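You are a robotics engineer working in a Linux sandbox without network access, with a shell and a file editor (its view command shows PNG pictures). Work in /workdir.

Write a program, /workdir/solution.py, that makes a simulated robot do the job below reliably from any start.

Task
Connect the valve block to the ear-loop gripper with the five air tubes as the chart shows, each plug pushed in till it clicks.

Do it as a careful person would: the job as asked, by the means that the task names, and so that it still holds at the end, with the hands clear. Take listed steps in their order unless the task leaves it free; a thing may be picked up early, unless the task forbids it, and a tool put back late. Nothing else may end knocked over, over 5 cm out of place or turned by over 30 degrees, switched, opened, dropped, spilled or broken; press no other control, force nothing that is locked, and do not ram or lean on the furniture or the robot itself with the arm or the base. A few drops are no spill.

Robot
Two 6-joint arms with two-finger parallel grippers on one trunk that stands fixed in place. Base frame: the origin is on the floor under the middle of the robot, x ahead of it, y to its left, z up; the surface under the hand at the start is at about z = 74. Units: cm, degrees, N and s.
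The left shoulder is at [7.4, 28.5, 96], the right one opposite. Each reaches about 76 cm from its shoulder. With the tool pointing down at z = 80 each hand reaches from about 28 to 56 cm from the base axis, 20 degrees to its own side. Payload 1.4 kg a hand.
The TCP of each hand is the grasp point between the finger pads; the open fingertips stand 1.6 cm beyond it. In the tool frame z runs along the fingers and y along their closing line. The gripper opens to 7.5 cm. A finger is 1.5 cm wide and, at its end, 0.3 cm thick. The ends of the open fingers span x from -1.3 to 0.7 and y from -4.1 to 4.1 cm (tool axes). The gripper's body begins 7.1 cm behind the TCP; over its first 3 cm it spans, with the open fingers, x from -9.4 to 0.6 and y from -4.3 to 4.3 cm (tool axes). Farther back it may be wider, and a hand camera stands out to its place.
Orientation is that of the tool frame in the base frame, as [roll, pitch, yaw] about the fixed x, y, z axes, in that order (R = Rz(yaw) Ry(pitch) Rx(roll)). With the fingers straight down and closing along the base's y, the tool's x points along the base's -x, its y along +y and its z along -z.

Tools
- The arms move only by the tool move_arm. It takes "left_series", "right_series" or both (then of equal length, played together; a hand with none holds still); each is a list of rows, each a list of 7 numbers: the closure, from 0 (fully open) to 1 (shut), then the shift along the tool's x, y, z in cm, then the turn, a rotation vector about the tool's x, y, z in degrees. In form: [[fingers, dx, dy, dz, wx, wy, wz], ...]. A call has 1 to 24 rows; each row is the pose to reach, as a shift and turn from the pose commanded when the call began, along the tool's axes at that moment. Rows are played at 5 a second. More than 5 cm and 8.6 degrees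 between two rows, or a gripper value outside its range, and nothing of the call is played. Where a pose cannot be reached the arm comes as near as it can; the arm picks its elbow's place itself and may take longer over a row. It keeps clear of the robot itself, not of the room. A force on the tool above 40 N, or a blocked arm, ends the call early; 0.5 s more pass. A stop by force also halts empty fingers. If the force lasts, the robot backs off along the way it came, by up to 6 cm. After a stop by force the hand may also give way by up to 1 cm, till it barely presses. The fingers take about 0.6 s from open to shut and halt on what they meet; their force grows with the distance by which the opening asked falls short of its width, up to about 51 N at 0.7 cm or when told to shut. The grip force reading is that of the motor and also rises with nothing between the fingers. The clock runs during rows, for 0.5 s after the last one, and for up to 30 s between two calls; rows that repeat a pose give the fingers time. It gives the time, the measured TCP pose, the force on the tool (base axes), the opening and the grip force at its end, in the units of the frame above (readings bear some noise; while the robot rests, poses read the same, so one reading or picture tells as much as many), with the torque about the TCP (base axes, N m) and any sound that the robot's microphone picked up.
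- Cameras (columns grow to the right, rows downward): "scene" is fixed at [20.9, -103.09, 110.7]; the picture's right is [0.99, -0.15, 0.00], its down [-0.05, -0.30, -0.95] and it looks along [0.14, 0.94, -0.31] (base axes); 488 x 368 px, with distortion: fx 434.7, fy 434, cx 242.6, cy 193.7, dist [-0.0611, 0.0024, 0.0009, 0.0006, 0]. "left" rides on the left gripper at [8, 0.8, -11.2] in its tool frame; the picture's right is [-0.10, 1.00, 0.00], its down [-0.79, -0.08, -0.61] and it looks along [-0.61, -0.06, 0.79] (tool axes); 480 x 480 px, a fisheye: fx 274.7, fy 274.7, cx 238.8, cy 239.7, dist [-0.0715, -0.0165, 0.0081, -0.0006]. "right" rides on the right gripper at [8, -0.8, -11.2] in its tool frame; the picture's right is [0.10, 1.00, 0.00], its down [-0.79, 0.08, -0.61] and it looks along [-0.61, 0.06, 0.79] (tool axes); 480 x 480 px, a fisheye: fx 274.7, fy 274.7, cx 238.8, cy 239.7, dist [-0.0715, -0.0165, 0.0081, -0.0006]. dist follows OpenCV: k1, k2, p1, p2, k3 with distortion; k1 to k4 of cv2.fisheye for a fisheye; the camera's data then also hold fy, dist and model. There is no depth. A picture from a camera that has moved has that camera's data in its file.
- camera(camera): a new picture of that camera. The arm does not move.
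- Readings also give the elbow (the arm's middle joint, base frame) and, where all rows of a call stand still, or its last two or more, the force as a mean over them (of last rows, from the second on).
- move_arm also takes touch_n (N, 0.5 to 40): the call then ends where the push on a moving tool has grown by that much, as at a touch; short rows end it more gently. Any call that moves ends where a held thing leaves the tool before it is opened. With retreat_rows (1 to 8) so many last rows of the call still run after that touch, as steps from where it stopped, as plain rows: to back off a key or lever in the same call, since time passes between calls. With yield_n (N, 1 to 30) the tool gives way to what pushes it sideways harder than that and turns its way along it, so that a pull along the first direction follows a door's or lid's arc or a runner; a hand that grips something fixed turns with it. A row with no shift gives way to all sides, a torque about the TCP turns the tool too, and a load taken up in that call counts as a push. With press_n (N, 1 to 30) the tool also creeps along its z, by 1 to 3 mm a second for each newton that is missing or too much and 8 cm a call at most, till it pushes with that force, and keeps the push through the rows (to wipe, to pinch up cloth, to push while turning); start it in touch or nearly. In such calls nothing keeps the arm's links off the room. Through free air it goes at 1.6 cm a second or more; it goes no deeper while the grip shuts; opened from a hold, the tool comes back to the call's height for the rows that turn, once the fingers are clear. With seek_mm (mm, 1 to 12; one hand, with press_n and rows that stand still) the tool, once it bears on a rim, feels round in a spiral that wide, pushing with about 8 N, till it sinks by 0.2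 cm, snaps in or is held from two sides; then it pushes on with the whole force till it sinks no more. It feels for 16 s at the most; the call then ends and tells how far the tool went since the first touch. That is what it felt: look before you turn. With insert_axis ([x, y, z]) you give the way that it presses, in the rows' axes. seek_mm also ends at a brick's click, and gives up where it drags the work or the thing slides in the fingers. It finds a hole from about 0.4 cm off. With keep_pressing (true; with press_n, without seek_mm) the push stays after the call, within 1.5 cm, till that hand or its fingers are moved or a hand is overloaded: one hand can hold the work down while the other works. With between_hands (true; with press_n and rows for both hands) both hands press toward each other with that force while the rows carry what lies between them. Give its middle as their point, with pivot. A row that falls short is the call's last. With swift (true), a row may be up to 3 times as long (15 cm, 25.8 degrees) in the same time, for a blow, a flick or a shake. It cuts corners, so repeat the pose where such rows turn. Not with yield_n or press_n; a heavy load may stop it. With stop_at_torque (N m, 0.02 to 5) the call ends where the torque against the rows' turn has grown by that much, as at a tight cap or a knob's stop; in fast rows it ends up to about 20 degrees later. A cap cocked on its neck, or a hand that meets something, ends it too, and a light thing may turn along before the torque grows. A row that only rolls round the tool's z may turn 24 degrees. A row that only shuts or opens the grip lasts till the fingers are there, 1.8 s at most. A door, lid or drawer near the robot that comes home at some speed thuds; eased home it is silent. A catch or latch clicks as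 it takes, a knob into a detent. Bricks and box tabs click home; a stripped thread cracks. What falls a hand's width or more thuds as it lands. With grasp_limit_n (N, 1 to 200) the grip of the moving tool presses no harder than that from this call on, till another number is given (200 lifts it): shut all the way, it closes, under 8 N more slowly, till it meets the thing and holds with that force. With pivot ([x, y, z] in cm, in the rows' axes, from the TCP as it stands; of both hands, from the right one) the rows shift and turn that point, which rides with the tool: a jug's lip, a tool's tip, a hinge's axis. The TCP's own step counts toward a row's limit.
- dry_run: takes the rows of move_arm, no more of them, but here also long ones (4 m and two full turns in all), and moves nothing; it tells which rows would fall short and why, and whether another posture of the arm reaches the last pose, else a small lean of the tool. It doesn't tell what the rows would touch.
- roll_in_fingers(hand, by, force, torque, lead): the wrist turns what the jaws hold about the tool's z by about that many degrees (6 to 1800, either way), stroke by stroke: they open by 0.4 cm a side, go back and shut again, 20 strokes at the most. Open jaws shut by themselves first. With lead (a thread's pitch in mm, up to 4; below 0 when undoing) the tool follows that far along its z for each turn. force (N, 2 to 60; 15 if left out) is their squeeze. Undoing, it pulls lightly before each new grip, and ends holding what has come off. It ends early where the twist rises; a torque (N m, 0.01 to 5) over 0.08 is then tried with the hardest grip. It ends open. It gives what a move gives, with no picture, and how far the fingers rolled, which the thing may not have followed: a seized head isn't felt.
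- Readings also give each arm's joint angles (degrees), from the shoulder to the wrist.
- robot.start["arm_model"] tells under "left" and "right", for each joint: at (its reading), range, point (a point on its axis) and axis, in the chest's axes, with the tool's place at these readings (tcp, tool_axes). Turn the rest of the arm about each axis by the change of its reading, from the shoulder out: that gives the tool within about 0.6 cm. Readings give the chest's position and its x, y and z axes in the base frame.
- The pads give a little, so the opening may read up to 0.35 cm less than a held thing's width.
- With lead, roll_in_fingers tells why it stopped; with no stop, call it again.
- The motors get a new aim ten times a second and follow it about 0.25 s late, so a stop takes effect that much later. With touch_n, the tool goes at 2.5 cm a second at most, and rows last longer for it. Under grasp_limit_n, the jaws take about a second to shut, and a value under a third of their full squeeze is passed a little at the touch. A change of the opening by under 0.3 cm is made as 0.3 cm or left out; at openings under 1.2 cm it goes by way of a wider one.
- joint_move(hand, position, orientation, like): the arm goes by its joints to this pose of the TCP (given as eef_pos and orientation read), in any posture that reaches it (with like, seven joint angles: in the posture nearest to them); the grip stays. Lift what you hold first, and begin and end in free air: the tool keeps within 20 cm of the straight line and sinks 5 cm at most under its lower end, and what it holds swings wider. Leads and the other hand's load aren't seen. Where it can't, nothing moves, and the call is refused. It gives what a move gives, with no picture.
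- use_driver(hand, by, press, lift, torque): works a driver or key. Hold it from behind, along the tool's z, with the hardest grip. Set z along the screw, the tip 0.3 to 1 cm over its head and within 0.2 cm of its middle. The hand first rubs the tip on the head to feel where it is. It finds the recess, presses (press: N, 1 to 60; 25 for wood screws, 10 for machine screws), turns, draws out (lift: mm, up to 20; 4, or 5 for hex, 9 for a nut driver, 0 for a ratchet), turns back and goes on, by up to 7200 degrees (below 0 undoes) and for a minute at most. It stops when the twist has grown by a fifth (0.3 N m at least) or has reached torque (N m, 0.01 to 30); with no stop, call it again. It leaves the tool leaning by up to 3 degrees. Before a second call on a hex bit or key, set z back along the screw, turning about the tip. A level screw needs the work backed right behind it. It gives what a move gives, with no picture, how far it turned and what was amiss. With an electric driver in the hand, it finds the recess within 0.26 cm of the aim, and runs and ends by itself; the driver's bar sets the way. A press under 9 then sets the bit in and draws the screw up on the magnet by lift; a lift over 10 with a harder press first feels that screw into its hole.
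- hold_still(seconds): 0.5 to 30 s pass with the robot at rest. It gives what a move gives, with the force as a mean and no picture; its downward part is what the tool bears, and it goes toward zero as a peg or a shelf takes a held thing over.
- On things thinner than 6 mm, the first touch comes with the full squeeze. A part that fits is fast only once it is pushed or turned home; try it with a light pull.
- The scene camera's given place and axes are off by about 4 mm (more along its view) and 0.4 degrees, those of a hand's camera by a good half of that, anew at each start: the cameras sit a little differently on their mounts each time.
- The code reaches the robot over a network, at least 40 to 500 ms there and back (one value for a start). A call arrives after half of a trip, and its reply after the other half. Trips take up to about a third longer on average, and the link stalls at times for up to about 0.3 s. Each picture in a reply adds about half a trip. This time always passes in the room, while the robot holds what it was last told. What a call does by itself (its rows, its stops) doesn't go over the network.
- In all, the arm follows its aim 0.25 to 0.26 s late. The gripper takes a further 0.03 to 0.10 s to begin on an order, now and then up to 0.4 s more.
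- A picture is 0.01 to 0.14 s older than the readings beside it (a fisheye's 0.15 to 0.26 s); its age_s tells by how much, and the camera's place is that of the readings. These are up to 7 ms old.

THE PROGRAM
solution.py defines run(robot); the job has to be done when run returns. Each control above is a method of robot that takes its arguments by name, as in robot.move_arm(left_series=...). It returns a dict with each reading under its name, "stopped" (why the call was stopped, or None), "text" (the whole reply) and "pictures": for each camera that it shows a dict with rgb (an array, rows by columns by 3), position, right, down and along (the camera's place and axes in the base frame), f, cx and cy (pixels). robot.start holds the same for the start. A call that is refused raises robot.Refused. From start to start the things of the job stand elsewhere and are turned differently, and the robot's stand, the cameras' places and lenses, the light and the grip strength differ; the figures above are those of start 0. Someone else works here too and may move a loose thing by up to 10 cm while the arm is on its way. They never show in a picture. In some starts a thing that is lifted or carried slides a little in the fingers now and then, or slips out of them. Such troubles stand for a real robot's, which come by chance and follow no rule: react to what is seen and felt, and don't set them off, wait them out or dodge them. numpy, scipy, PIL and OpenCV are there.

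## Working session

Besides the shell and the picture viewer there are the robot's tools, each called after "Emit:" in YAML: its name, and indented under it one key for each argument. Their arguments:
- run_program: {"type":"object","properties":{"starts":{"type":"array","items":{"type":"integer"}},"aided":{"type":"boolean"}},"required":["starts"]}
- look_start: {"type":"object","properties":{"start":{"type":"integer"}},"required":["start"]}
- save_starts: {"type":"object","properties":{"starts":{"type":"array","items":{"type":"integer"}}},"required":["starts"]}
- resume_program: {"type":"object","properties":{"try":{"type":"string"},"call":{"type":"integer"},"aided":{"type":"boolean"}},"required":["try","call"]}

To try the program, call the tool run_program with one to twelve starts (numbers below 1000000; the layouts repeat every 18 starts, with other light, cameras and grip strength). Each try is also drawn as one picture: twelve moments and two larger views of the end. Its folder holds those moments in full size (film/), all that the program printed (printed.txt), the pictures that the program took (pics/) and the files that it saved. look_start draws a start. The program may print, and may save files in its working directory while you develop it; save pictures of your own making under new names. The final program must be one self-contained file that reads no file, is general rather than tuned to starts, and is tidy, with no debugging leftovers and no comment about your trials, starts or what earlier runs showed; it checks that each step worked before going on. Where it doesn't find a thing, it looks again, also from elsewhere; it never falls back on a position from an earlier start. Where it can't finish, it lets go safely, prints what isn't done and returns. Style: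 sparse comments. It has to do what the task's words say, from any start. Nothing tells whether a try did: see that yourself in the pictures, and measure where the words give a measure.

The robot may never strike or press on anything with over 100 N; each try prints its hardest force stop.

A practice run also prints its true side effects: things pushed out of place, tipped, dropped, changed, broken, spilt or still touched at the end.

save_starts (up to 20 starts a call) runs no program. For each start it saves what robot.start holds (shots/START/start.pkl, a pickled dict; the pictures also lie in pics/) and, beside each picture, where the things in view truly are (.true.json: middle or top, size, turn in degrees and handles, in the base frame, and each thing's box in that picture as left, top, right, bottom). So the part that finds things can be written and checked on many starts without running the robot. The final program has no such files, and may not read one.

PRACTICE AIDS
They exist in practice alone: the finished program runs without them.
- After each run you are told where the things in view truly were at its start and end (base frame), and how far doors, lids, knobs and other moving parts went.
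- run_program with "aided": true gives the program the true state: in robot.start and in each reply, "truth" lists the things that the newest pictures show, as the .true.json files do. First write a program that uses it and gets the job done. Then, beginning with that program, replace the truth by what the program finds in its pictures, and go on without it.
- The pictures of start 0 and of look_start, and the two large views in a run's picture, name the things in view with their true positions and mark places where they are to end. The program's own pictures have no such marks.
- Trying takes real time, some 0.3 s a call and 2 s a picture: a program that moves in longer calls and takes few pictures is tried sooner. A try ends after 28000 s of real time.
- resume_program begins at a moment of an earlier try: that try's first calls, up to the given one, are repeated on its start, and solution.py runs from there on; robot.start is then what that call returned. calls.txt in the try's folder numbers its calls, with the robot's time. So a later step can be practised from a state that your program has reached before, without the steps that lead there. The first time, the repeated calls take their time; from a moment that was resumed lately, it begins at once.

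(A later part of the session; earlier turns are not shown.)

```bash
cd /workdir && wc -l src/*.py && cat src/a_base.py && cat src/b_view.py
```

```text
  155 src/a_base.py
  171 src/b_view.py
  109 src/c_block.py
  269 src/d_arm.py
   43 src/dbg.py
  741 src/e_job.py
 1488 total
"""Connect the valve block to the ear-loop gripper with the five air tubes.

Units are cm, degrees and N. The left hand serves the valve block, the right hand the gripper's block.
"""
import base64
import itertools
from collections import Counter
from contextlib import suppress
from dataclasses import dataclass, replace
from functools import cached_property
from typing import NamedTuple

import cv2
import numpy as np
from scipy.optimize import least_squares
from scipy.spatial.transform import Rotation

PORTS = {"valve": ["1", "2", "3", "4", "5"], "gripper": ["LIFT", "TURN", "GRIP", "DRAW", "BLOW"]}
CHART = {"blue": ("1", "TURN"), "red": ("2", "LIFT"), "yellow": ("3", "DRAW"),
         "green": ("4", "BLOW"), "black": ("5", "GRIP")}
COLOURS = ["blue", "red", "yellow", "green", "black"]
CHROMA = np.array([[.14, .28, .57], [.67, .17, .16], [.52, .39, .08], [.18, .52, .30]]) - 1 / 3

UP = np.array([0., 0., 1.])
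TABLE = 74.0
LYING = TABLE + 0.7
BLOCK_TOP = TABLE + 4.0
# The robot's stand overhangs the table: its lower front edge, and how far ahead the hands keep.
STAND_EDGE, STAND_FOOT, STAND = 16.4, 79.5, 17.2
PITCH, FRONT = 4.2, 3.423
STEM_TIP, STEM, BODY, PLAY = 2.4, 1.45, 2.06, 0.15

# A plug is held with the tool tilted along it, so that the hand clears the table at the pick and at the port.
TILT = 35.0
AXIS = np.array([np.cos(np.radians(TILT)), 0, np.sin(np.radians(TILT))])
HELD = np.array([0.07, 0, 1.46])
NARROW, WIDE = 2.7, 3.7
SWAYS = np.array([0, 5, -5, 10, -10])


class Trouble(Exception):
    """A step did not work; the job goes on from a new survey."""


class Stop(Trouble):
    """The robot ended a move early."""


def unit(v):
    return np.asarray(v, float) / np.linalg.norm(v)


def turn(vector):
    return Rotation.from_rotvec(vector, degrees=True).as_matrix()


def turn_of(R):
    return Rotation.from_matrix(R).as_rotvec(degrees=True)


def align(a, b):
    v = np.cross(a, b)
    return turn(v / (np.linalg.norm(v) + 1e-12) * np.degrees(np.arctan2(np.linalg.norm(v), a @ b)))


def level(heading):
    h = np.radians(heading)
    return np.stack([np.cos(h), np.sin(h), 0 * h], -1)


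def tool_turn(heading, tilt=0.0, lean=0.0):
    """Fingers down with the camera towards the heading, tips tilted that way and leaned to its left."""
    return turn(UP * heading) @ turn([lean, 0, 0]) @ turn([0, -tilt, 0]) @ np.diag([1., -1., -1.])


def plane(centre, along, across, half_along, half_across, step):
    a, b = (np.arange(-round(h / step), round(h / step) + 1) * step for h in (half_along, half_across))
    return centre + a[:, None, None] * np.asarray(along) + b[None, :, None] * np.asarray(across)


def box_points(low, high):
    return np.array(list(itertools.product(*zip(low, high))), float)


def disc(diameter):
    return cv2.getStructuringElement(cv2.MORPH_ELLIPSE, (diameter, diameter))


@dataclass
class Pose:
    p: np.ndarray
    R: np.ndarray

    def at(self, local):
        return np.asarray(local) @ self.R.T + self.p

    def local(self, point):
        return (np.asarray(point) - self.p) @ self.R

    def moved(self, shift):
        return Pose(self.p + shift, self.R)

    @property
    def yaw(self):
        return np.degrees(np.arctan2(self.R[1, 0], self.R[0, 0]))


class Grasp(NamedTuple):
    """The tool's turn away from a plug's heading, and how it is tilted and leaned."""

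    swing: float = 0
    tilt: float = TILT
    lean: float = 0

    @property
    def suits_port(self):
        return abs(self.swing) < 20 and self.tilt == TILT and not self.lean

    @property
    def opening(self):
        return NARROW + 2.2 * level(self.swing)[1] ** 2


@dataclass
class Plug:
    colour: str
    p: np.ndarray
    heading: float
    score: float
    view: "View"

    def held_at(self, grasp):
        return HELD if grasp.suits_port else HELD - [0.2 + grasp.tilt / 100, 0, 0]

    def shift_in(self, view, axes):
        return view.front_shift(self.colour, self.p, *axes)


class Stretch(Plug):
    """A straight piece of tube. It is thin, so the fingertips' lowest corner has to take it."""

    def held_at(self, grasp):
        return np.array([-0.15 - grasp.tilt / 45, 0, 1.45])

    def shift_in(self, view, axes):
        return view.tube_shift(self.colour, self.p, *axes)


def distinct(plugs, rank):
    """These sightings in their order, without the second ones of the same plug."""
    kept = []
    for plug in sorted(plugs, key=rank):
        if all(other.colour != plug.colour or np.linalg.norm(plug.p - other.p) > 4 for other in kept):
            kept.append(plug)
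    return kept
class View:
    """A fisheye picture of a hand's camera, with the camera's and the tool's place."""

    def __init__(self, picture, camera, tool=None, hand=None):
        self.rgb = np.asarray(picture["rgb"], np.float32)
        self.f = np.array([picture["f"], picture.get("fy", picture["f"])])
        self.c = np.array([picture["cx"], picture["cy"]])
        self.k = np.array(picture["dist"])
        self.camera, self.tool, self.hand = camera, tool, hand
        self.grey = self.rgb.mean(2)
        self.brass = self.rgb[..., 0] - self.rgb[..., 2]

    def _warp(self, t):
        return 1 + t ** 2 * np.polyval(self.k[::-1], t ** 2)

    def project(self, points):
        X = self.camera.local(points)
        r = np.hypot(X[..., 0], X[..., 1]) + 1e-9
        t = np.minimum(np.arctan2(r, X[..., 2]), 1.6)
        return X[..., :2] * (t * self._warp(t) / r)[..., None] * self.f + self.c

    def rays(self, pixels):
        m = (np.asarray(pixels, float) - self.c) / self.f
        t = r = np.hypot(m[..., 0], m[..., 1]) + 1e-9
        for _ in range(10):
            t = r / self._warp(t)
        return np.concatenate([m * (np.sin(t) / r)[..., None], np.cos(t)[..., None]], -1) @ self.camera.R.T

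    def sample(self, image, points):
        uv = self.project(points).astype(np.float32)
        return cv2.remap(image, uv[..., 0], uv[..., 1], cv2.INTER_LINEAR)

    @cached_property
    def open_part(self):
        """Pixels that show neither the hand nor the lens's rim."""
        mask = np.zeros(self.grey.shape, np.uint8)
        cv2.circle(mask, tuple(int(v) for v in self.c), 268, 1, -1)
        for outline in self.hand:
            cv2.fillPoly(mask, [np.round(outline).astype(np.int32)], 0)
        return np.float32(mask)

    @cached_property
    def past_stand(self):
        """Pixels that look down past the robot's stand."""
        rays, eye = self.rays(np.indices(self.grey.shape[::-1]).T), self.camera.p
        return (rays[..., 2] < 0) & (rays[..., 0] * (eye[2] - STAND_FOOT) > rays[..., 2] * (eye[0] - STAND))

    def table_part(self, boxes):
        """Pixels that show the table, and none of these boxes."""
        mask = self.open_part * self.past_stand
        for pose, low, high in boxes:
            ys = np.linspace(low[1], high[1], 7)
            for y0, y1 in zip(ys, ys[1:]):
                corners = pose.at(box_points([low[0], y0, low[2]], [high[0], y1, high[2]]))
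                if self.camera.local(corners)[:, 2].min() > 0:
                    cv2.fillConvexPoly(mask, cv2.convexHull(np.round(self.project(corners)).astype(np.int32)), 0)
        return mask

    @cached_property
    def tints(self):
        """How much of each tube colour every pixel has, and last how far it is from the bare table."""
        bench = plane(np.array([33, self.camera.p[1], TABLE]), [1, 0, 0], [0, 1, 0], 13, 14, 0.5)
        seen = self.sample(self.rgb, bench)[self.sample(self.open_part, bench) > 0.9]
        seen = seen[seen[:, 1] >= np.percentile(seen[:, 1], 30)] if len(seen) > 30 else self.rgb[:180].reshape(-1, 3)
        n = self.rgb / np.median(seen, 0)
        light = n.mean(2)
        chroma = (n + 0.02) / (3 * light + 0.06)[..., None] - 1 / 3
        size = np.linalg.norm(CHROMA, axis=1)
        along = chroma @ (CHROMA / size[:, None]).T
        pure = along > 0.9 * np.linalg.norm(chroma, axis=2, keepdims=True)
        tints = np.clip(along / size * 1.25, 0, 1) * pure * (along == along.max(2, keepdims=True))
        tints *= np.clip(n.max(2, keepdims=True) / 0.1 - 1, 0, 1)
        shade = cv2.medianBlur(np.uint8(np.clip(light * 160, 110, 255)), 61) / 160
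        black = np.clip((0.75 - light / shade) / 0.35, 0, 1) * np.clip(2 - 4 * tints.max(2), 0, 1)
        odd = np.clip(np.abs(n / shade[..., None] - 1).max(2) * 4, 0, 1)
        return [np.float32(m) for m in (*tints.transpose(2, 0, 1), black, odd)]

    def plugs(self, centre, half, boxes, colours=COLOURS):
        """The plugs that lie on the table around this centre, also where another tube lies across them."""
        step = 0.1
        grid = plane(np.array([*centre[:2], LYING]), [1, 0, 0], [0, 1, 0], *half, step)
        shown = self.table_part(boxes)
        tints = self.sample(np.dstack(self.tints[:-1]) * shown[..., None], grid)
        found = []
        for colour, threshold in itertools.product(colours, (0.5, 0.92)):
            own = np.uint8(tints[..., COLOURS.index(colour)] > threshold)
            others = np.uint8(np.delete(tints, COLOURS.index(colour), 2).max(2) > 0.5)
            bridged = cv2.morphologyEx(own, cv2.MORPH_CLOSE, disc(9)) & cv2.dilate(others, disc(5))
            count, labels, stats, _ = cv2.connectedComponentsWithStats(cv2.morphologyEx(own | bridged, cv2.MORPH_OPEN, disc(9)))
            found += [self._fit_plug(colour, grid[labels == k].mean(0), shown) for k in range(1, count)
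                      if 1.3 < stats[k, 4] * step ** 2 < 8 and stats[k, 2:4].max() * step < 4.4]
        return distinct([plug for plug in found if plug.score > 0.25], lambda plug: -round(plug.score, 1))

    def stretches(self, colour, centre, half, boxes):
        """Places round this centre where the tube runs straight and has room for the fingers."""
        step = 0.15
        grid = plane(np.array([*centre[:2], TABLE + 0.2]), [1, 0, 0], [0, 1, 0], *half, step)
        shown = self.sample(self.table_part(boxes), grid) > 0.9
        own = shown & (self.sample(self.tints[COLOURS.index(colour)], grid) > 0.45)
        free = shown & ((self.sample(self.tints[-1], grid) < 0.9) | cv2.dilate(np.uint8(own), disc(7)).astype(bool))
        room = cv2.distanceTransform(cv2.morphologyEx(np.uint8(free), cv2.MORPH_CLOSE, disc(2)), cv2.DIST_L2, 5) * step
        points, found = grid[own], []
        for p in grid[own & (room > 1.6)]:
            if all(np.linalg.norm(p - other.p) > 1.2 for other in found[-40:]):
                near = points[np.linalg.norm(points - p, axis=1) < 1.8]
                spread, axes = np.linalg.eigh(np.cov(near[:, :2].T, bias=True))
                if spread[0] < 0.22 ** 2 and spread[1] > 0.9 ** 2:
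                    found.append(Stretch(colour, near.mean(0), np.degrees(np.arctan2(axes[1, 1], axes[0, 1])), 1, self))
        return found

    def in_the_way(self, plug, heading, opening, boxes):
        """The colour and the nearest point of another tube that fingers opened so wide would meet at this plug."""
        grid = plane(np.array([-0.5, 0, -0.45]), [1, 0, 0], [0, 1, 0], 2.5, opening / 2 + 0.5, 0.1)
        s, t = np.abs(grid[..., 0]), np.abs(grid[..., 1])
        grid = Pose(plug.p, turn(UP * heading)).at(grid)
        shown, beside = self.sample(self.table_part(boxes), grid) > 0.9, (t > 1.0) | ((s > 1.2) & (t > 0.7))
        hits = {c: grid[shown & (beside & (tint > 0.9) if c == "black" else tint > 0.6)]
                for c, tint in zip(COLOURS, (self.sample(tint, grid) for tint in self.tints)) if c != plug.colour}
        colour = max(hits, key=lambda c: len(hits[c]))
        print("   foreign", opening, colour, len(hits[colour]))  #D
        return (colour, min(hits[colour], key=lambda p: np.linalg.norm(p - plug.p))) if len(hits[colour]) > 25 else None

    def front_shift(self, colour, centre, along, across, needed=0.4, leeway=0.9):
        """How far the front of a plug's body is from where a body at this centre would end, along and across."""
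        step = 0.05
        grid = plane(centre + along, along, across, 2.0, 1.0 + leeway, step)
        tint = self.sample(self.tints[COLOURS.index(colour)], grid)
        s, t = np.abs(np.mgrid[-10:11, -20:21] * step - [[[0.5]], [[0]]])
        body, rim = (s > 0.52) & (t < 0.72), np.where(s < 0.48, (t > 0.3) & (t < 0.8), t > 0.87)
        match = cv2.matchTemplate(tint, np.float32(body / body.sum() - rim / rim.sum()), cv2.TM_CCORR)
        best = np.argwhere(match > match.max() - 0.02).mean(0)
        DBG.front = match.max()  #D
        return (best - (np.array(match.shape) - 1) / 2) * step if match.max() > needed else None

    def tube_shift(self, colour, centre, along, across):
        """How far to the side of this centre the tube passes; nothing where the fingers hide it."""
        step = 0.05
        tint = self.tints[COLOURS.index(colour)] * self.open_part
        tint = self.sample(tint, plane(centre + 0.5 * along, along, across, 1.2, 1.8, step)).mean(0)
        match = np.convolve(tint, np.repeat([-0.5, 0, 1, 0, -0.5], [7, 3, 7, 3, 7]) / 7, "same")
        DBG.front = match.max()  #D
        return np.array([0, match.argmax() - len(match) // 2]) * step * (match.max() > 0.15)

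    def _fit_plug(self, colour, centre, shown):
        """The stem points away from the nut and the tube; all round there should be bare table."""
        tint, odd = self.tints[COLOURS.index(colour)] * shown, self.tints[-1] * shown
        metal = odd * (1 - 0.6 * np.max(self.tints[:-1], 0))
        headings = np.arange(0, 360, 2.0)
        along, across = level(headings)[:, None], level(headings + 90)[:, None]

        def mean(image, lengths, widths):
            s, t = np.array(list(itertools.product(lengths, widths))).T
            return self.sample(image, centre + s[:, None] * along + t[:, None] * across).mean(1)

        tube = mean(tint, np.arange(-3.1, -2.2, 0.15), [-0.15, 0, 0.15])
        farther = [mean(tint, np.arange(-5, -3.4, 0.3), [side]) for side in np.arange(-0.6, 0.7, 0.2)]
        tube = np.maximum(tube, 0.6 * np.max(farther, 0))
        nut = mean(metal, np.arange(-1.9, -1.2, 0.15), np.arange(-0.45, 0.5, 0.15))
        stem = mean(metal, np.arange(1.25, 2.1, 0.15), [-0.15, 0, 0.15])
        body = mean(tint, [-0.85, -0.7, 0.7, 0.85], [-0.6, -0.45, 0.45, 0.6])
        flank = mean(tint, [-0.7, -0.35, 0, 0.35, 0.7], [-0.95, 0.95])
        fit = tube + nut + 0.5 * stem + 1.5 * (body - flank)
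        fit = np.convolve(np.r_[fit[-2:], fit, fit[:2]], [1, 2, 3, 2, 1], "valid")
        k = fit.argmax()
        core = mean(tint, [-0.5, 0, 0.5], [-0.3, 0, 0.3])[k]
        spill = max(mean(tint, [-0.8, -0.4, 0, 0.4, 0.8], [side])[k] for side in (-1.55, 1.55))
        spill = max(spill, mean(tint, [1.7, 2.0, 2.3], [-0.5, 0, 0.5])[k], 2 * mean(tint, [2.4], [0]).mean())
        bare = (mean(shown - odd, [2.4], [0]).mean() + 0.01) / (mean(shown, [2.4], [0]).mean() + 0.02)
        parts = np.clip([4 * core - 2.6, 1.4 - 2 * spill, 3 * bare, 2 * nut[k], 0.5 + tube[k]], 0, 1)
        DBG.parts = parts  #D
        return Plug(colour, centre, headings[k], parts.prod(), self)
```

```bash
cd /workdir && cat src/c_block.py && cat src/d_arm.py
```

```text
class Block:
    """A row of five ports, found by its brass rings and its lettering.

    Its frame: origin in the middle port, x away from the robot, y to the left.
    """

    STEP = 0.08
    ACROSS = np.array([0., -1., 0.])
    ROWS = {"ring": np.array([-1., 0., 0.]), "top": np.array([-1., 0., 0.]), "front": -UP}

    def __init__(self, kind):
        self.kind, self.pose = kind, None
        sheet = cv2.imdecode(np.frombuffer(base64.b64decode(LETTERING[kind]), np.uint8), 0).astype(np.float32)
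        x, y = np.abs(plane(np.zeros(3), self.ROWS["ring"], self.ACROSS, 1.12, 1.12, self.STEP)[..., :2]).T
        ring = np.float32(np.exp(-((np.maximum(y, 0.5 * y + 0.866 * x) - 0.69) / 0.17) ** 2)).T
        width = sheet.shape[1] // 5 if kind == "gripper" else 27
        self.marks = []
        for k, name in enumerate(PORTS[kind]):
            port, columns = self.port(name), slice(k * width, (k + 1) * width)
            self.marks += [("ring", port, ring), ("top", port + [-1.95, 0, 0], sheet[:23, columns]),
                           ("front", port + [-FRONT, 0, -1.1], sheet[23:46, columns])]
        for k in range(3):
            self.marks.append(("front", np.array([-FRONT, PITCH * (1 - k), -2.85]), sheet[46:, 51 * k:51 * k + 51]))

    def port(self, name):
        return np.array([0, PITCH * (2 - PORTS[self.kind].index(name)), 0])

    def port_of(self, colour):
        return self.port(CHART[colour][self.kind == "gripper"])

    def order(self):
        """From the inner port outwards, so that no tube comes to lie across a port that is still empty."""
        return sorted(COLOURS, key=lambda colour: self.port_of(colour)[1], reverse=self.kind == "gripper")

    def boxes(self, margin=0.0):
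        """The body, the plugs on it, what is mounted behind it and the chart."""
        spans = [([-FRONT, -10.7, -4], [1.8, 10.7, 0]), ([-0.9, -9.3, 0], [0.9, 9.3, 3.5]),
                 ([-0.5, -13.2, -4], [8, 13.2, -3]), ([1.8, -10.7, -4], [8, 10.7, 4]), ([10.5, -14, -4], [36, 14, 22])]
        return [(self.pose, np.array(low) - margin, np.array(high) + margin) for low, high in spans]

    def search(self, view):
        """Look for the lettering of the top face all over the back of the table."""
        best, step = (3.5, None), 2 * self.STEP
        for yaw in range(-24, 25, 3):
            R = turn(UP * yaw)
            grid = plane(np.array([50, view.camera.p[1], BLOCK_TOP]), R @ self.ROWS["top"], R @ self.ACROSS, 16, 30, step)
            images = {"ring": view.sample(view.brass, grid), "top": view.sample(view.grey, grid)}
            votes = 0
            for face, centre, pattern in self.marks:
                if face in images:
                    small = cv2.GaussianBlur(pattern, (0, 0), 1.0)[::2, ::2]
                    match = cv2.dilate(cv2.matchTemplate(images[face], small, cv2.TM_CCOEFF_NORMED), np.ones((3, 5)))
                    shift = (np.array(small.shape[::-1]) - 1) / 2 + centre[1::-1] / step
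                    votes += cv2.warpAffine(np.maximum(match, 0) ** 2, np.c_[np.eye(2), shift], grid.shape[1::-1])
            if votes.max() > best[0]:
                best = votes.max(), Pose(grid[np.unravel_index(votes.argmax(), votes.shape)], R)
        return best[1] and self.locate(view, best[1], 8)

    def locate(self, view, guess, needed=5):
        """The block's pose in this picture, refined from a guess; None where too little of it shows."""
        x = np.zeros(6)

        def pose(x):
            return Pose(guess.p + x[:3], turn(x[3:]) @ guess.R)

        def errors(x):
            return np.r_[(view.project(pose(x).at(points)) - pixels).ravel(), x[:3] / 6, x[3:] / 12]

        for reach, tolerance in ((1.2, 3), (0.64, 1), (0.32, 0.5), (0.24, 0.4)):
            points, pixels = self._match(view, pose(x), reach)
            if len(points) < needed:
                return None
            x = least_squares(errors, x, loss="cauchy", f_scale=tolerance).x
        good = np.hypot(*errors(x)[:-6].reshape(-1, 2).T) < 0.8
        self.quality = (good.sum(), len(good))  #D
        return pose(x) if good.sum() >= needed and np.ptp(points[good, 1]) > 8 else None

    def is_empty(self, view, colour):
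        """Whether the port for this tube is seen to be empty: its whole brass ring shows."""
        pose = self.locate(view, self.pose) or self.pose
        grid = pose.at(plane(self.port_of(colour), self.ROWS["ring"], self.ACROSS, 1.5, 1.5, self.STEP))
        return cv2.matchTemplate(view.sample(view.brass, grid), self.marks[0][2], cv2.TM_CCOEFF_NORMED).max() > 0.72

    def rise(self, view, pose, colour):
        """How far the plug in this port stands above its seat, by the edge between its body and its bright nut."""
        port, step = pose.at(self.port_of(colour)), 0.04
        towards = unit((view.camera.p - port) * [1, 1, 0])
        grid = plane(port + 0.7 * towards + UP * (BODY + 0.5), UP, np.cross(UP, towards), 0.9, 0.36, step)
        white = np.median(view.sample(view.rgb.min(2), grid), 1)
        edge = np.convolve(white, np.repeat([1, -1], 5), "valid").argmax() + 4
        return grid[edge:edge + 2, 0, 2].mean() - port[2] - BODY

    def _match(self, view, pose, reach):
        points, pixels = [], []
        for face, centre, pattern in self.marks:
            pixel = view.project(pose.at(centre))
            if np.hypot(*(pixel - view.c)) > 255 or pixel.min() < 8 or pixel.max() > 2 * view.c.min() - 8:
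                continue
            halves = (np.array(pattern.shape) - 1) / 2 * self.STEP + reach
            grid = pose.at(plane(centre, self.ROWS[face], self.ACROSS, *halves, self.STEP))
            match = cv2.matchTemplate(view.sample(view.brass if face == "ring" else view.grey, grid), pattern,
                                      cv2.TM_CCOEFF_NORMED)
            j, i = np.unravel_index(match.argmax(), match.shape)
            if match[j, i] > (0.4 if face == "ring" else 0.55) and 0 < min(i, j) and max(i, j) < len(match) - 1:
                row, column = (k + (a - c) / (2 * (a - 2 * b + c) - 1e-9) - (len(match) - 1) / 2
                               for k, (a, b, c) in ((j, match[j - 1:j + 2, i]), (i, match[j, i - 1:i + 2])))
                points.append(centre)
                pixels.append(view.project(pose.at(centre + self.STEP * (row * self.ROWS[face] + column * self.ACROSS))))
        return np.array(points), np.array(pixels)
class Link:
    """The robot's controls, with a count of the plugs heard to click in less those heard to pop out."""

    def __init__(self, robot):
        self.robot, self.start, self.clicks = robot, robot.start, 0

    def call(self, control, **arguments):
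        try:
            reply = getattr(self.robot, control)(**arguments)
        except self.robot.Refused as refusal:
            raise Trouble(f"{control} was refused: {refusal}")
        heard = "".join(line for line in reply["text"].splitlines() if line.startswith("heard"))
        self.clicks += heard.count("snap") - heard.count("pop")
        if heard and control == "camera": print("   !! camera", heard)  #D
        return reply


class Arm:
    """Kinematics, calibration and the commanded pose of one arm.

    Joint vectors are as the motors read them; poses are true ones, that is with the calibrated joint offsets.
    """

    JOINTS = [0, 1, 3, 4, 5, 6]
    STIFFNESS = np.array([67, 67, 67, 8.3, 8.3, 8.3])
    FRICTION = np.array([0.17, 0.72, 0.55, 0.27, 0.35, 0.25])
    FINGERTIPS = np.array([[0.69, -3.96, 1.6], [0.69, 3.96, 1.6]])
    FINGERS = [[(242, 199), (233, 201), (219, 232), (146, 316), (140, 345), (242, 345)],
               [(235, 199), (244, 201), (258, 228), (316, 276), (342, 330), (235, 345)]]

    def __init__(self, link, side, block):
        self.link, self.side, self.block = link, side, block
        self.sign = 1 if side == "left" else -1
        start, model = link.start, link.start["arm_model"][side]
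        chest = Pose(np.array(start["chest position"]), np.array(start["chest axes"]).T)
        self.zero, self.limits = (np.array(model[key])[self.JOINTS] for key in ("at", "range"))
        self.points = chest.at(np.array(model["point"])[self.JOINTS])
        self.axes = np.array([unit(chest.R @ model["axis"][j]) for j in self.JOINTS])
        self.home = Pose(chest.at(model["tcp"]), Rotation.from_matrix(chest.R @ np.array(model["tool_axes"]).T).as_matrix())
        self.offset, self.shift = np.zeros(6), np.zeros(3)
        self.sag = np.zeros(6)
        self.closure = 0.0
        self.touch = -0.5
        self.note(start)
        self.aim = self.q
        picture, tool = start["pictures"][side], self.tool()
        axes = Rotation.from_matrix(np.c_[picture["right"], picture["down"], picture["along"]]).as_matrix()
        self.mount = Pose(tool.local(picture["position"]), tool.R.T @ axes)
        self.finger_shift = np.zeros(2)
        self.sightings = []
        self.misfits = [0.0]

    def chain(self, q):
        """The tool's pose at these angles, and a point and the axis of each joint."""
        link, points, axes = Pose(np.zeros(3), np.eye(3)), [], []
        for point, R, axis in zip(self.points, turn(self.axes * (q - self.zero)[:, None]), self.axes):
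            points.append(link.at(point))
            axes.append(link.R @ axis)
            link = Pose(link.at(point - R @ point), link.R @ R)
        return Pose(link.at(self.home.p), link.R @ self.home.R), np.array(points), np.array(axes)

    def angles(self, pose, q):
        for _ in range(40):
            tool, points, axes = self.chain(q)
            error = np.r_[pose.p - tool.p, np.radians(turn_of(pose.R @ tool.R.T)) * 15]
            if np.linalg.norm(error) < 0.002:
                return q
            J = np.r_[np.cross(axes, tool.p - points).T, 15 * axes.T]
            step = np.degrees(np.linalg.solve(J.T @ J + 0.3 * np.eye(6), J.T @ error))
            q = q + step * min(1, 25 / np.abs(step).max())
        return None

    def tool(self, q=None):
        return self.chain((self.q if q is None else q) + self.offset)[0].moved(self.shift)

    def reach(self, pose, margin=1.0):
        """Joint angles for this pose, or None where they come closer than the margin to a limit."""
        bearing = np.degrees(np.arctan2(*(pose.p - self.points[0])[1::-1]))
        q = self.angles(pose.moved(-self.shift), np.array([-bearing, 25, 85, 50, 90, 0]))
        if q is not None:
            q = q - self.offset
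            if np.minimum(q - self.limits[:, 0], self.limits[:, 1] - q).min() >= margin:
                return q
        return None

    def need(self, pose):
        q = self.reach(pose)
        if q is None:
            raise Trouble(f"the {self.side} arm does not reach {pose.p.round(1)}")
        return q

    def note(self, reply):
        read = np.array(reply[f"{self.side}_joint angles"])[self.JOINTS]
        pose = Pose(np.array(reply[f"{self.side}_eef_pos"]),
                    Rotation.from_euler("xyz", reply[f"{self.side}_orientation"], degrees=True).as_matrix())
        q = self.angles(pose, read)
        self.q = read if q is None else q
        self.width = reply[f"{self.side}_grip_width"]

    def open_to(self, width):
        self.closure = float(np.clip(1 - width / 7.5, 0, 1))

    def trail(self, way):
        """How far the joints stay behind their aims when they move this way."""
        return self.sag + self.FRICTION * np.sign(way) * (np.abs(way) > 0.05)

    def lead(self, path):
        return [q + self.trail(q - last) for last, q in zip([self.q] + path, path)]

    def learn_sag(self, way):
        """After a move through free air; a wide gap means that the command is not where it was thought to be."""
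        gap = self.aim - self.q - self.trail(way)
        self.aim = self.aim - (gap - np.clip(gap, -0.9, 0.9))
        self.sag = np.clip(self.sag + 0.2 * np.clip(gap, -0.6, 0.6) * (np.abs(way) > 2), -1, 1)

    def run_up(self, pose, back):
        """A last stretch of the way to this pose along which no joint stands still, as a change of angles."""
        q = self.need(pose)
        tool, points, axes = self.chain(q + self.offset)
        J = np.r_[np.cross(axes, tool.at(HELD) - points).T * np.pi / 180, axes.T]
        ways = [np.linalg.solve(J, np.r_[-back, spin]) for spin in itertools.product((0, -2, 2, -4, 4), repeat=3)]
        ways = [way for way in ways if np.all((q - way > self.limits[:, 0]) & (q - way < self.limits[:, 1]))] or ways[:1]
        return max(ways, key=lambda way: np.minimum(np.abs(way) / [1, 1.6, 2, 2.5, 2.5, 1.5], 1).sum() - 0.02 * np.abs(way).sum())

    def glide(self, pose, way, trail):
        """Aims for a steady approach. Short steps stick and slip; this ends the same way each time."""
        q = self.need(pose)
        return [q - way] * 2 + [q - way * left + trail for left in np.linspace(5 / 6, 0, 6)]

    def pressing(self, force):
        """What to add to the aims so that the soft joints press a held plug straight down with this force."""
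        tool, points, axes = self.chain(self.q + self.offset)
        torques = np.cross(axes, tool.at(HELD) - points) @ (-UP * force) / 100
        return np.degrees(torques / self.STIFFNESS)

    def strongest_push(self):
        """Beyond this force the aim would lie in the robot's stand, or so far off that the arm counts as blocked."""
        here = self.chain(self.q)[0]
        for force in range(12, 28):
            aim = self.chain(self.q + self.pressing(force + 1))[0]
            if aim.at(self.mount.p)[0] < STAND + 2.1 or np.linalg.norm(turn_of(aim.R @ here.R.T)) > 39.5:
                return force
        return 28

    def steps(self, aims, pace):
        """The aims, with as many between them as the row limits ask for."""
        out, last = [], self.aim
        for aim in aims:
            for count in itertools.count(1):
                between = [last + (aim - last) * k / count for k in range(count + 1)]
                poses = [self.chain(q)[0] for q in between]
                if all(np.linalg.norm(b.p - a.p) < 4.5 * pace and np.linalg.norm(turn_of(a.R.T @ b.R)) < 8.2 * pace
                       for a, b in zip(poses, poses[1:])):
                    break
            out += between[1:]
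            last = aim
        return out

    def rows(self, aims):
        start = self.chain(self.aim)[0]
        poses = [self.chain(aim)[0] for aim in aims]
        return [[self.closure, *map(float, start.local(pose.p)), *map(float, turn_of(start.R.T @ pose.R))] for pose in poses]

    def view(self, picture, q=None):
        tool = self.tool(q)
        spread = self.width * np.array([9.5, -0.8])
        hand = [np.array(finger) + way * spread for finger, way in zip(self.FINGERS, (-1, 1))]
        hand.append(np.array([(85., 316.), (400, 316), (400, 480), (85, 480)]))
        hand = [(outline - [239.5, 0]) * [self.sign, 1] + [239.5, 0] + self.finger_shift for outline in hand]
        return View(picture, Pose(tool.at(self.mount.p), tool.R @ self.mount.R), tool, hand)

    def look(self):
        reply = self.link.call("camera", camera=self.side)
        DBG.picture(self, reply)  #D
        return self.view(reply["pictures"][self.side])

    def calibrate_mount(self, views):
        """Place the camera by where the open fingertips show; the brightest of several pictures sets them off."""
        light = np.max([view.rgb.max(2) for view in views], 0)
        light = cv2.resize(light, None, fx=4, fy=4, interpolation=cv2.INTER_CUBIC)
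        view = views[-1]
        expected = view.project(view.tool.at(self.FINGERTIPS))
        tips = []
        for x, y in np.int32(4 * expected):
            window = light[y - 44:y + 56, x - 40:x + 40]
            _, labels = cv2.connectedComponents(np.uint8(window < np.percentile(window, [8, 80]).mean()))
            finger = labels == np.bincount(labels[-1], labels[-1] > 0).argmax()
            top = finger.any(1).argmax()
            tips.append([(x - 39.5 + np.nonzero(finger[top:top + 14])[1].mean()) / 4 - 0.5, (y - 44 + top) / 4 - 0.5])
        across = [np.eye(3) - np.outer(ray, ray) for ray in view.rays(tips) @ view.tool.R]
        place = np.linalg.solve(sum(across), sum(A @ tip for A, tip in zip(across, self.FINGERTIPS)))
        print(self.side, "mount", place - self.mount.p)  #D
        if np.linalg.norm(place - self.mount.p) < 1.0:
            self.mount.p = place
            self.finger_shift = np.mean(tips - expected, 0)

    def sight(self, view, block_pose):
        """Remember where the camera stood as seen from the block."""
        self.sightings.append((self.q, Pose(block_pose.local(view.camera.p), block_pose.R.T @ view.camera.R)))

    def calibrate_joints(self):
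        """Fit the joint offsets and the level block's place to all sightings."""
        def block_pose(x):
            return Pose(np.array([x[6], x[7], BLOCK_TOP]), turn(UP * x[8]))

        def errors(x):
            out, block = [x[:6] / [0.5, 0.6, 0.6, 3, 3, 3]], block_pose(x)
            for q, camera in self.sightings:
                tool = self.chain(q + x[:6])[0]
                out += [(tool.at(self.mount.p) - block.at(camera.p)) / 0.2,
                        turn_of(tool.R @ self.mount.R @ (block.R @ camera.R).T) / 0.6]
            return np.concatenate(out)

        fit = least_squares(errors, np.r_[self.offset, self.block.pose.p[:2], self.block.pose.yaw], loss="soft_l1")
        self.offset, self.block.pose = fit.x[:6], block_pose(fit.x)
        print(self.side, "offsets", self.offset, "block", fit.x[6:], "res", np.abs(fit.fun[6:6 + 6 * len(self.sightings)]).reshape(-1, 6).max(0))  #D

    def calibrate_place(self, view):
        """The block does not tell how far ahead the hand truly is; the edge of the robot's stand does."""
        edges = []
        for y in np.clip(view.camera.p[1], -28, 28) + np.array([-7, 7]):
            grid = plane(np.array([STAND_EDGE, y, STAND_FOOT]), [1, 0, 0], [0, 1, 0], 4, 2, 0.05)
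            grey = np.median(view.sample(view.grey, grid), 1)
            k = np.convolve(grey, np.repeat([1, -1], 12), "valid").argmax() + 12
            if view.sample(view.open_part, grid)[k - 12].all() and grey[k + 6] > 1.6 * grey[k - 7]:
                edges.append(grid[k, 0, 0])
        print(self.side, "edges", edges)  #D
        if edges:
            self.shift = np.array([np.clip(STAND_EDGE - np.mean(edges), -2.5, 2.5), 0, 0])
            self.block.pose = self.block.pose.moved(self.shift)


class Port:
    """A port as the arm's camera sees it. Offsets count from its mouth, in the block's axes."""

    def __init__(self, arm, colour):
        self.arm, self.colour, self.place = arm, colour, arm.block.port_of(colour)
        self.frame, self.view = arm.block.pose, None

    def measure(self, point):
        """Take a picture; returns the offset of this point of the tool."""
        view = self.view = self.arm.look()
        block = self.arm.block
        self.frame = block.locate(view, self.frame) or block.locate(view, block.pose) or self.frame
        DBG.port(self, view, point)  #D
        return self.offset(point)

    def offset(self, point):
        return self.frame.local(self.view.tool.at(point)) - self.place

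    def point(self, offset):
        """The point of the tool that was at this offset when last measured."""
        return self.view.tool.local(self.frame.at(self.place + offset))

    def pose(self, point, offset, tilt=TILT):
        """The tool's pose, in front of the block, that brings this point of it to this offset."""
        R = self.frame.R @ tool_turn(180, tilt - 90)
        return Pose(self.frame.at(self.place + offset) - R @ point, R)


def hand_points(width):
    """Points on the outside of the hand and its camera, in the tool frame."""
    z = np.arange(1.6, -20, -1.0)
    knots = [-20, -11, -10, -7.1, -5.5, -2.5, 1.6]
    back = np.interp(z, knots, [-8.5, -8.5, -9.4, -9.4, -7, -4.4, -1.0])
    half = np.interp(z, knots, [4, 4, 4.6, 4.4, width / 2 + 2.4, width / 2 + 1.7, width / 2 + 0.3])
    points = [(b + (0.7 - b) * u, h * v, depth) for depth, b, h in zip(z, back, half)
              for u in np.linspace(0, 1, 6) for v in (-1, -0.5, 0, 0.5, 1) if u in (0, 1) or abs(v) == 1]
    return np.array(points + list(itertools.product(np.arange(1.5, 11, 1.5), (-2.6, 0, 2.6), (-14.5, -12, -9.8))))
```

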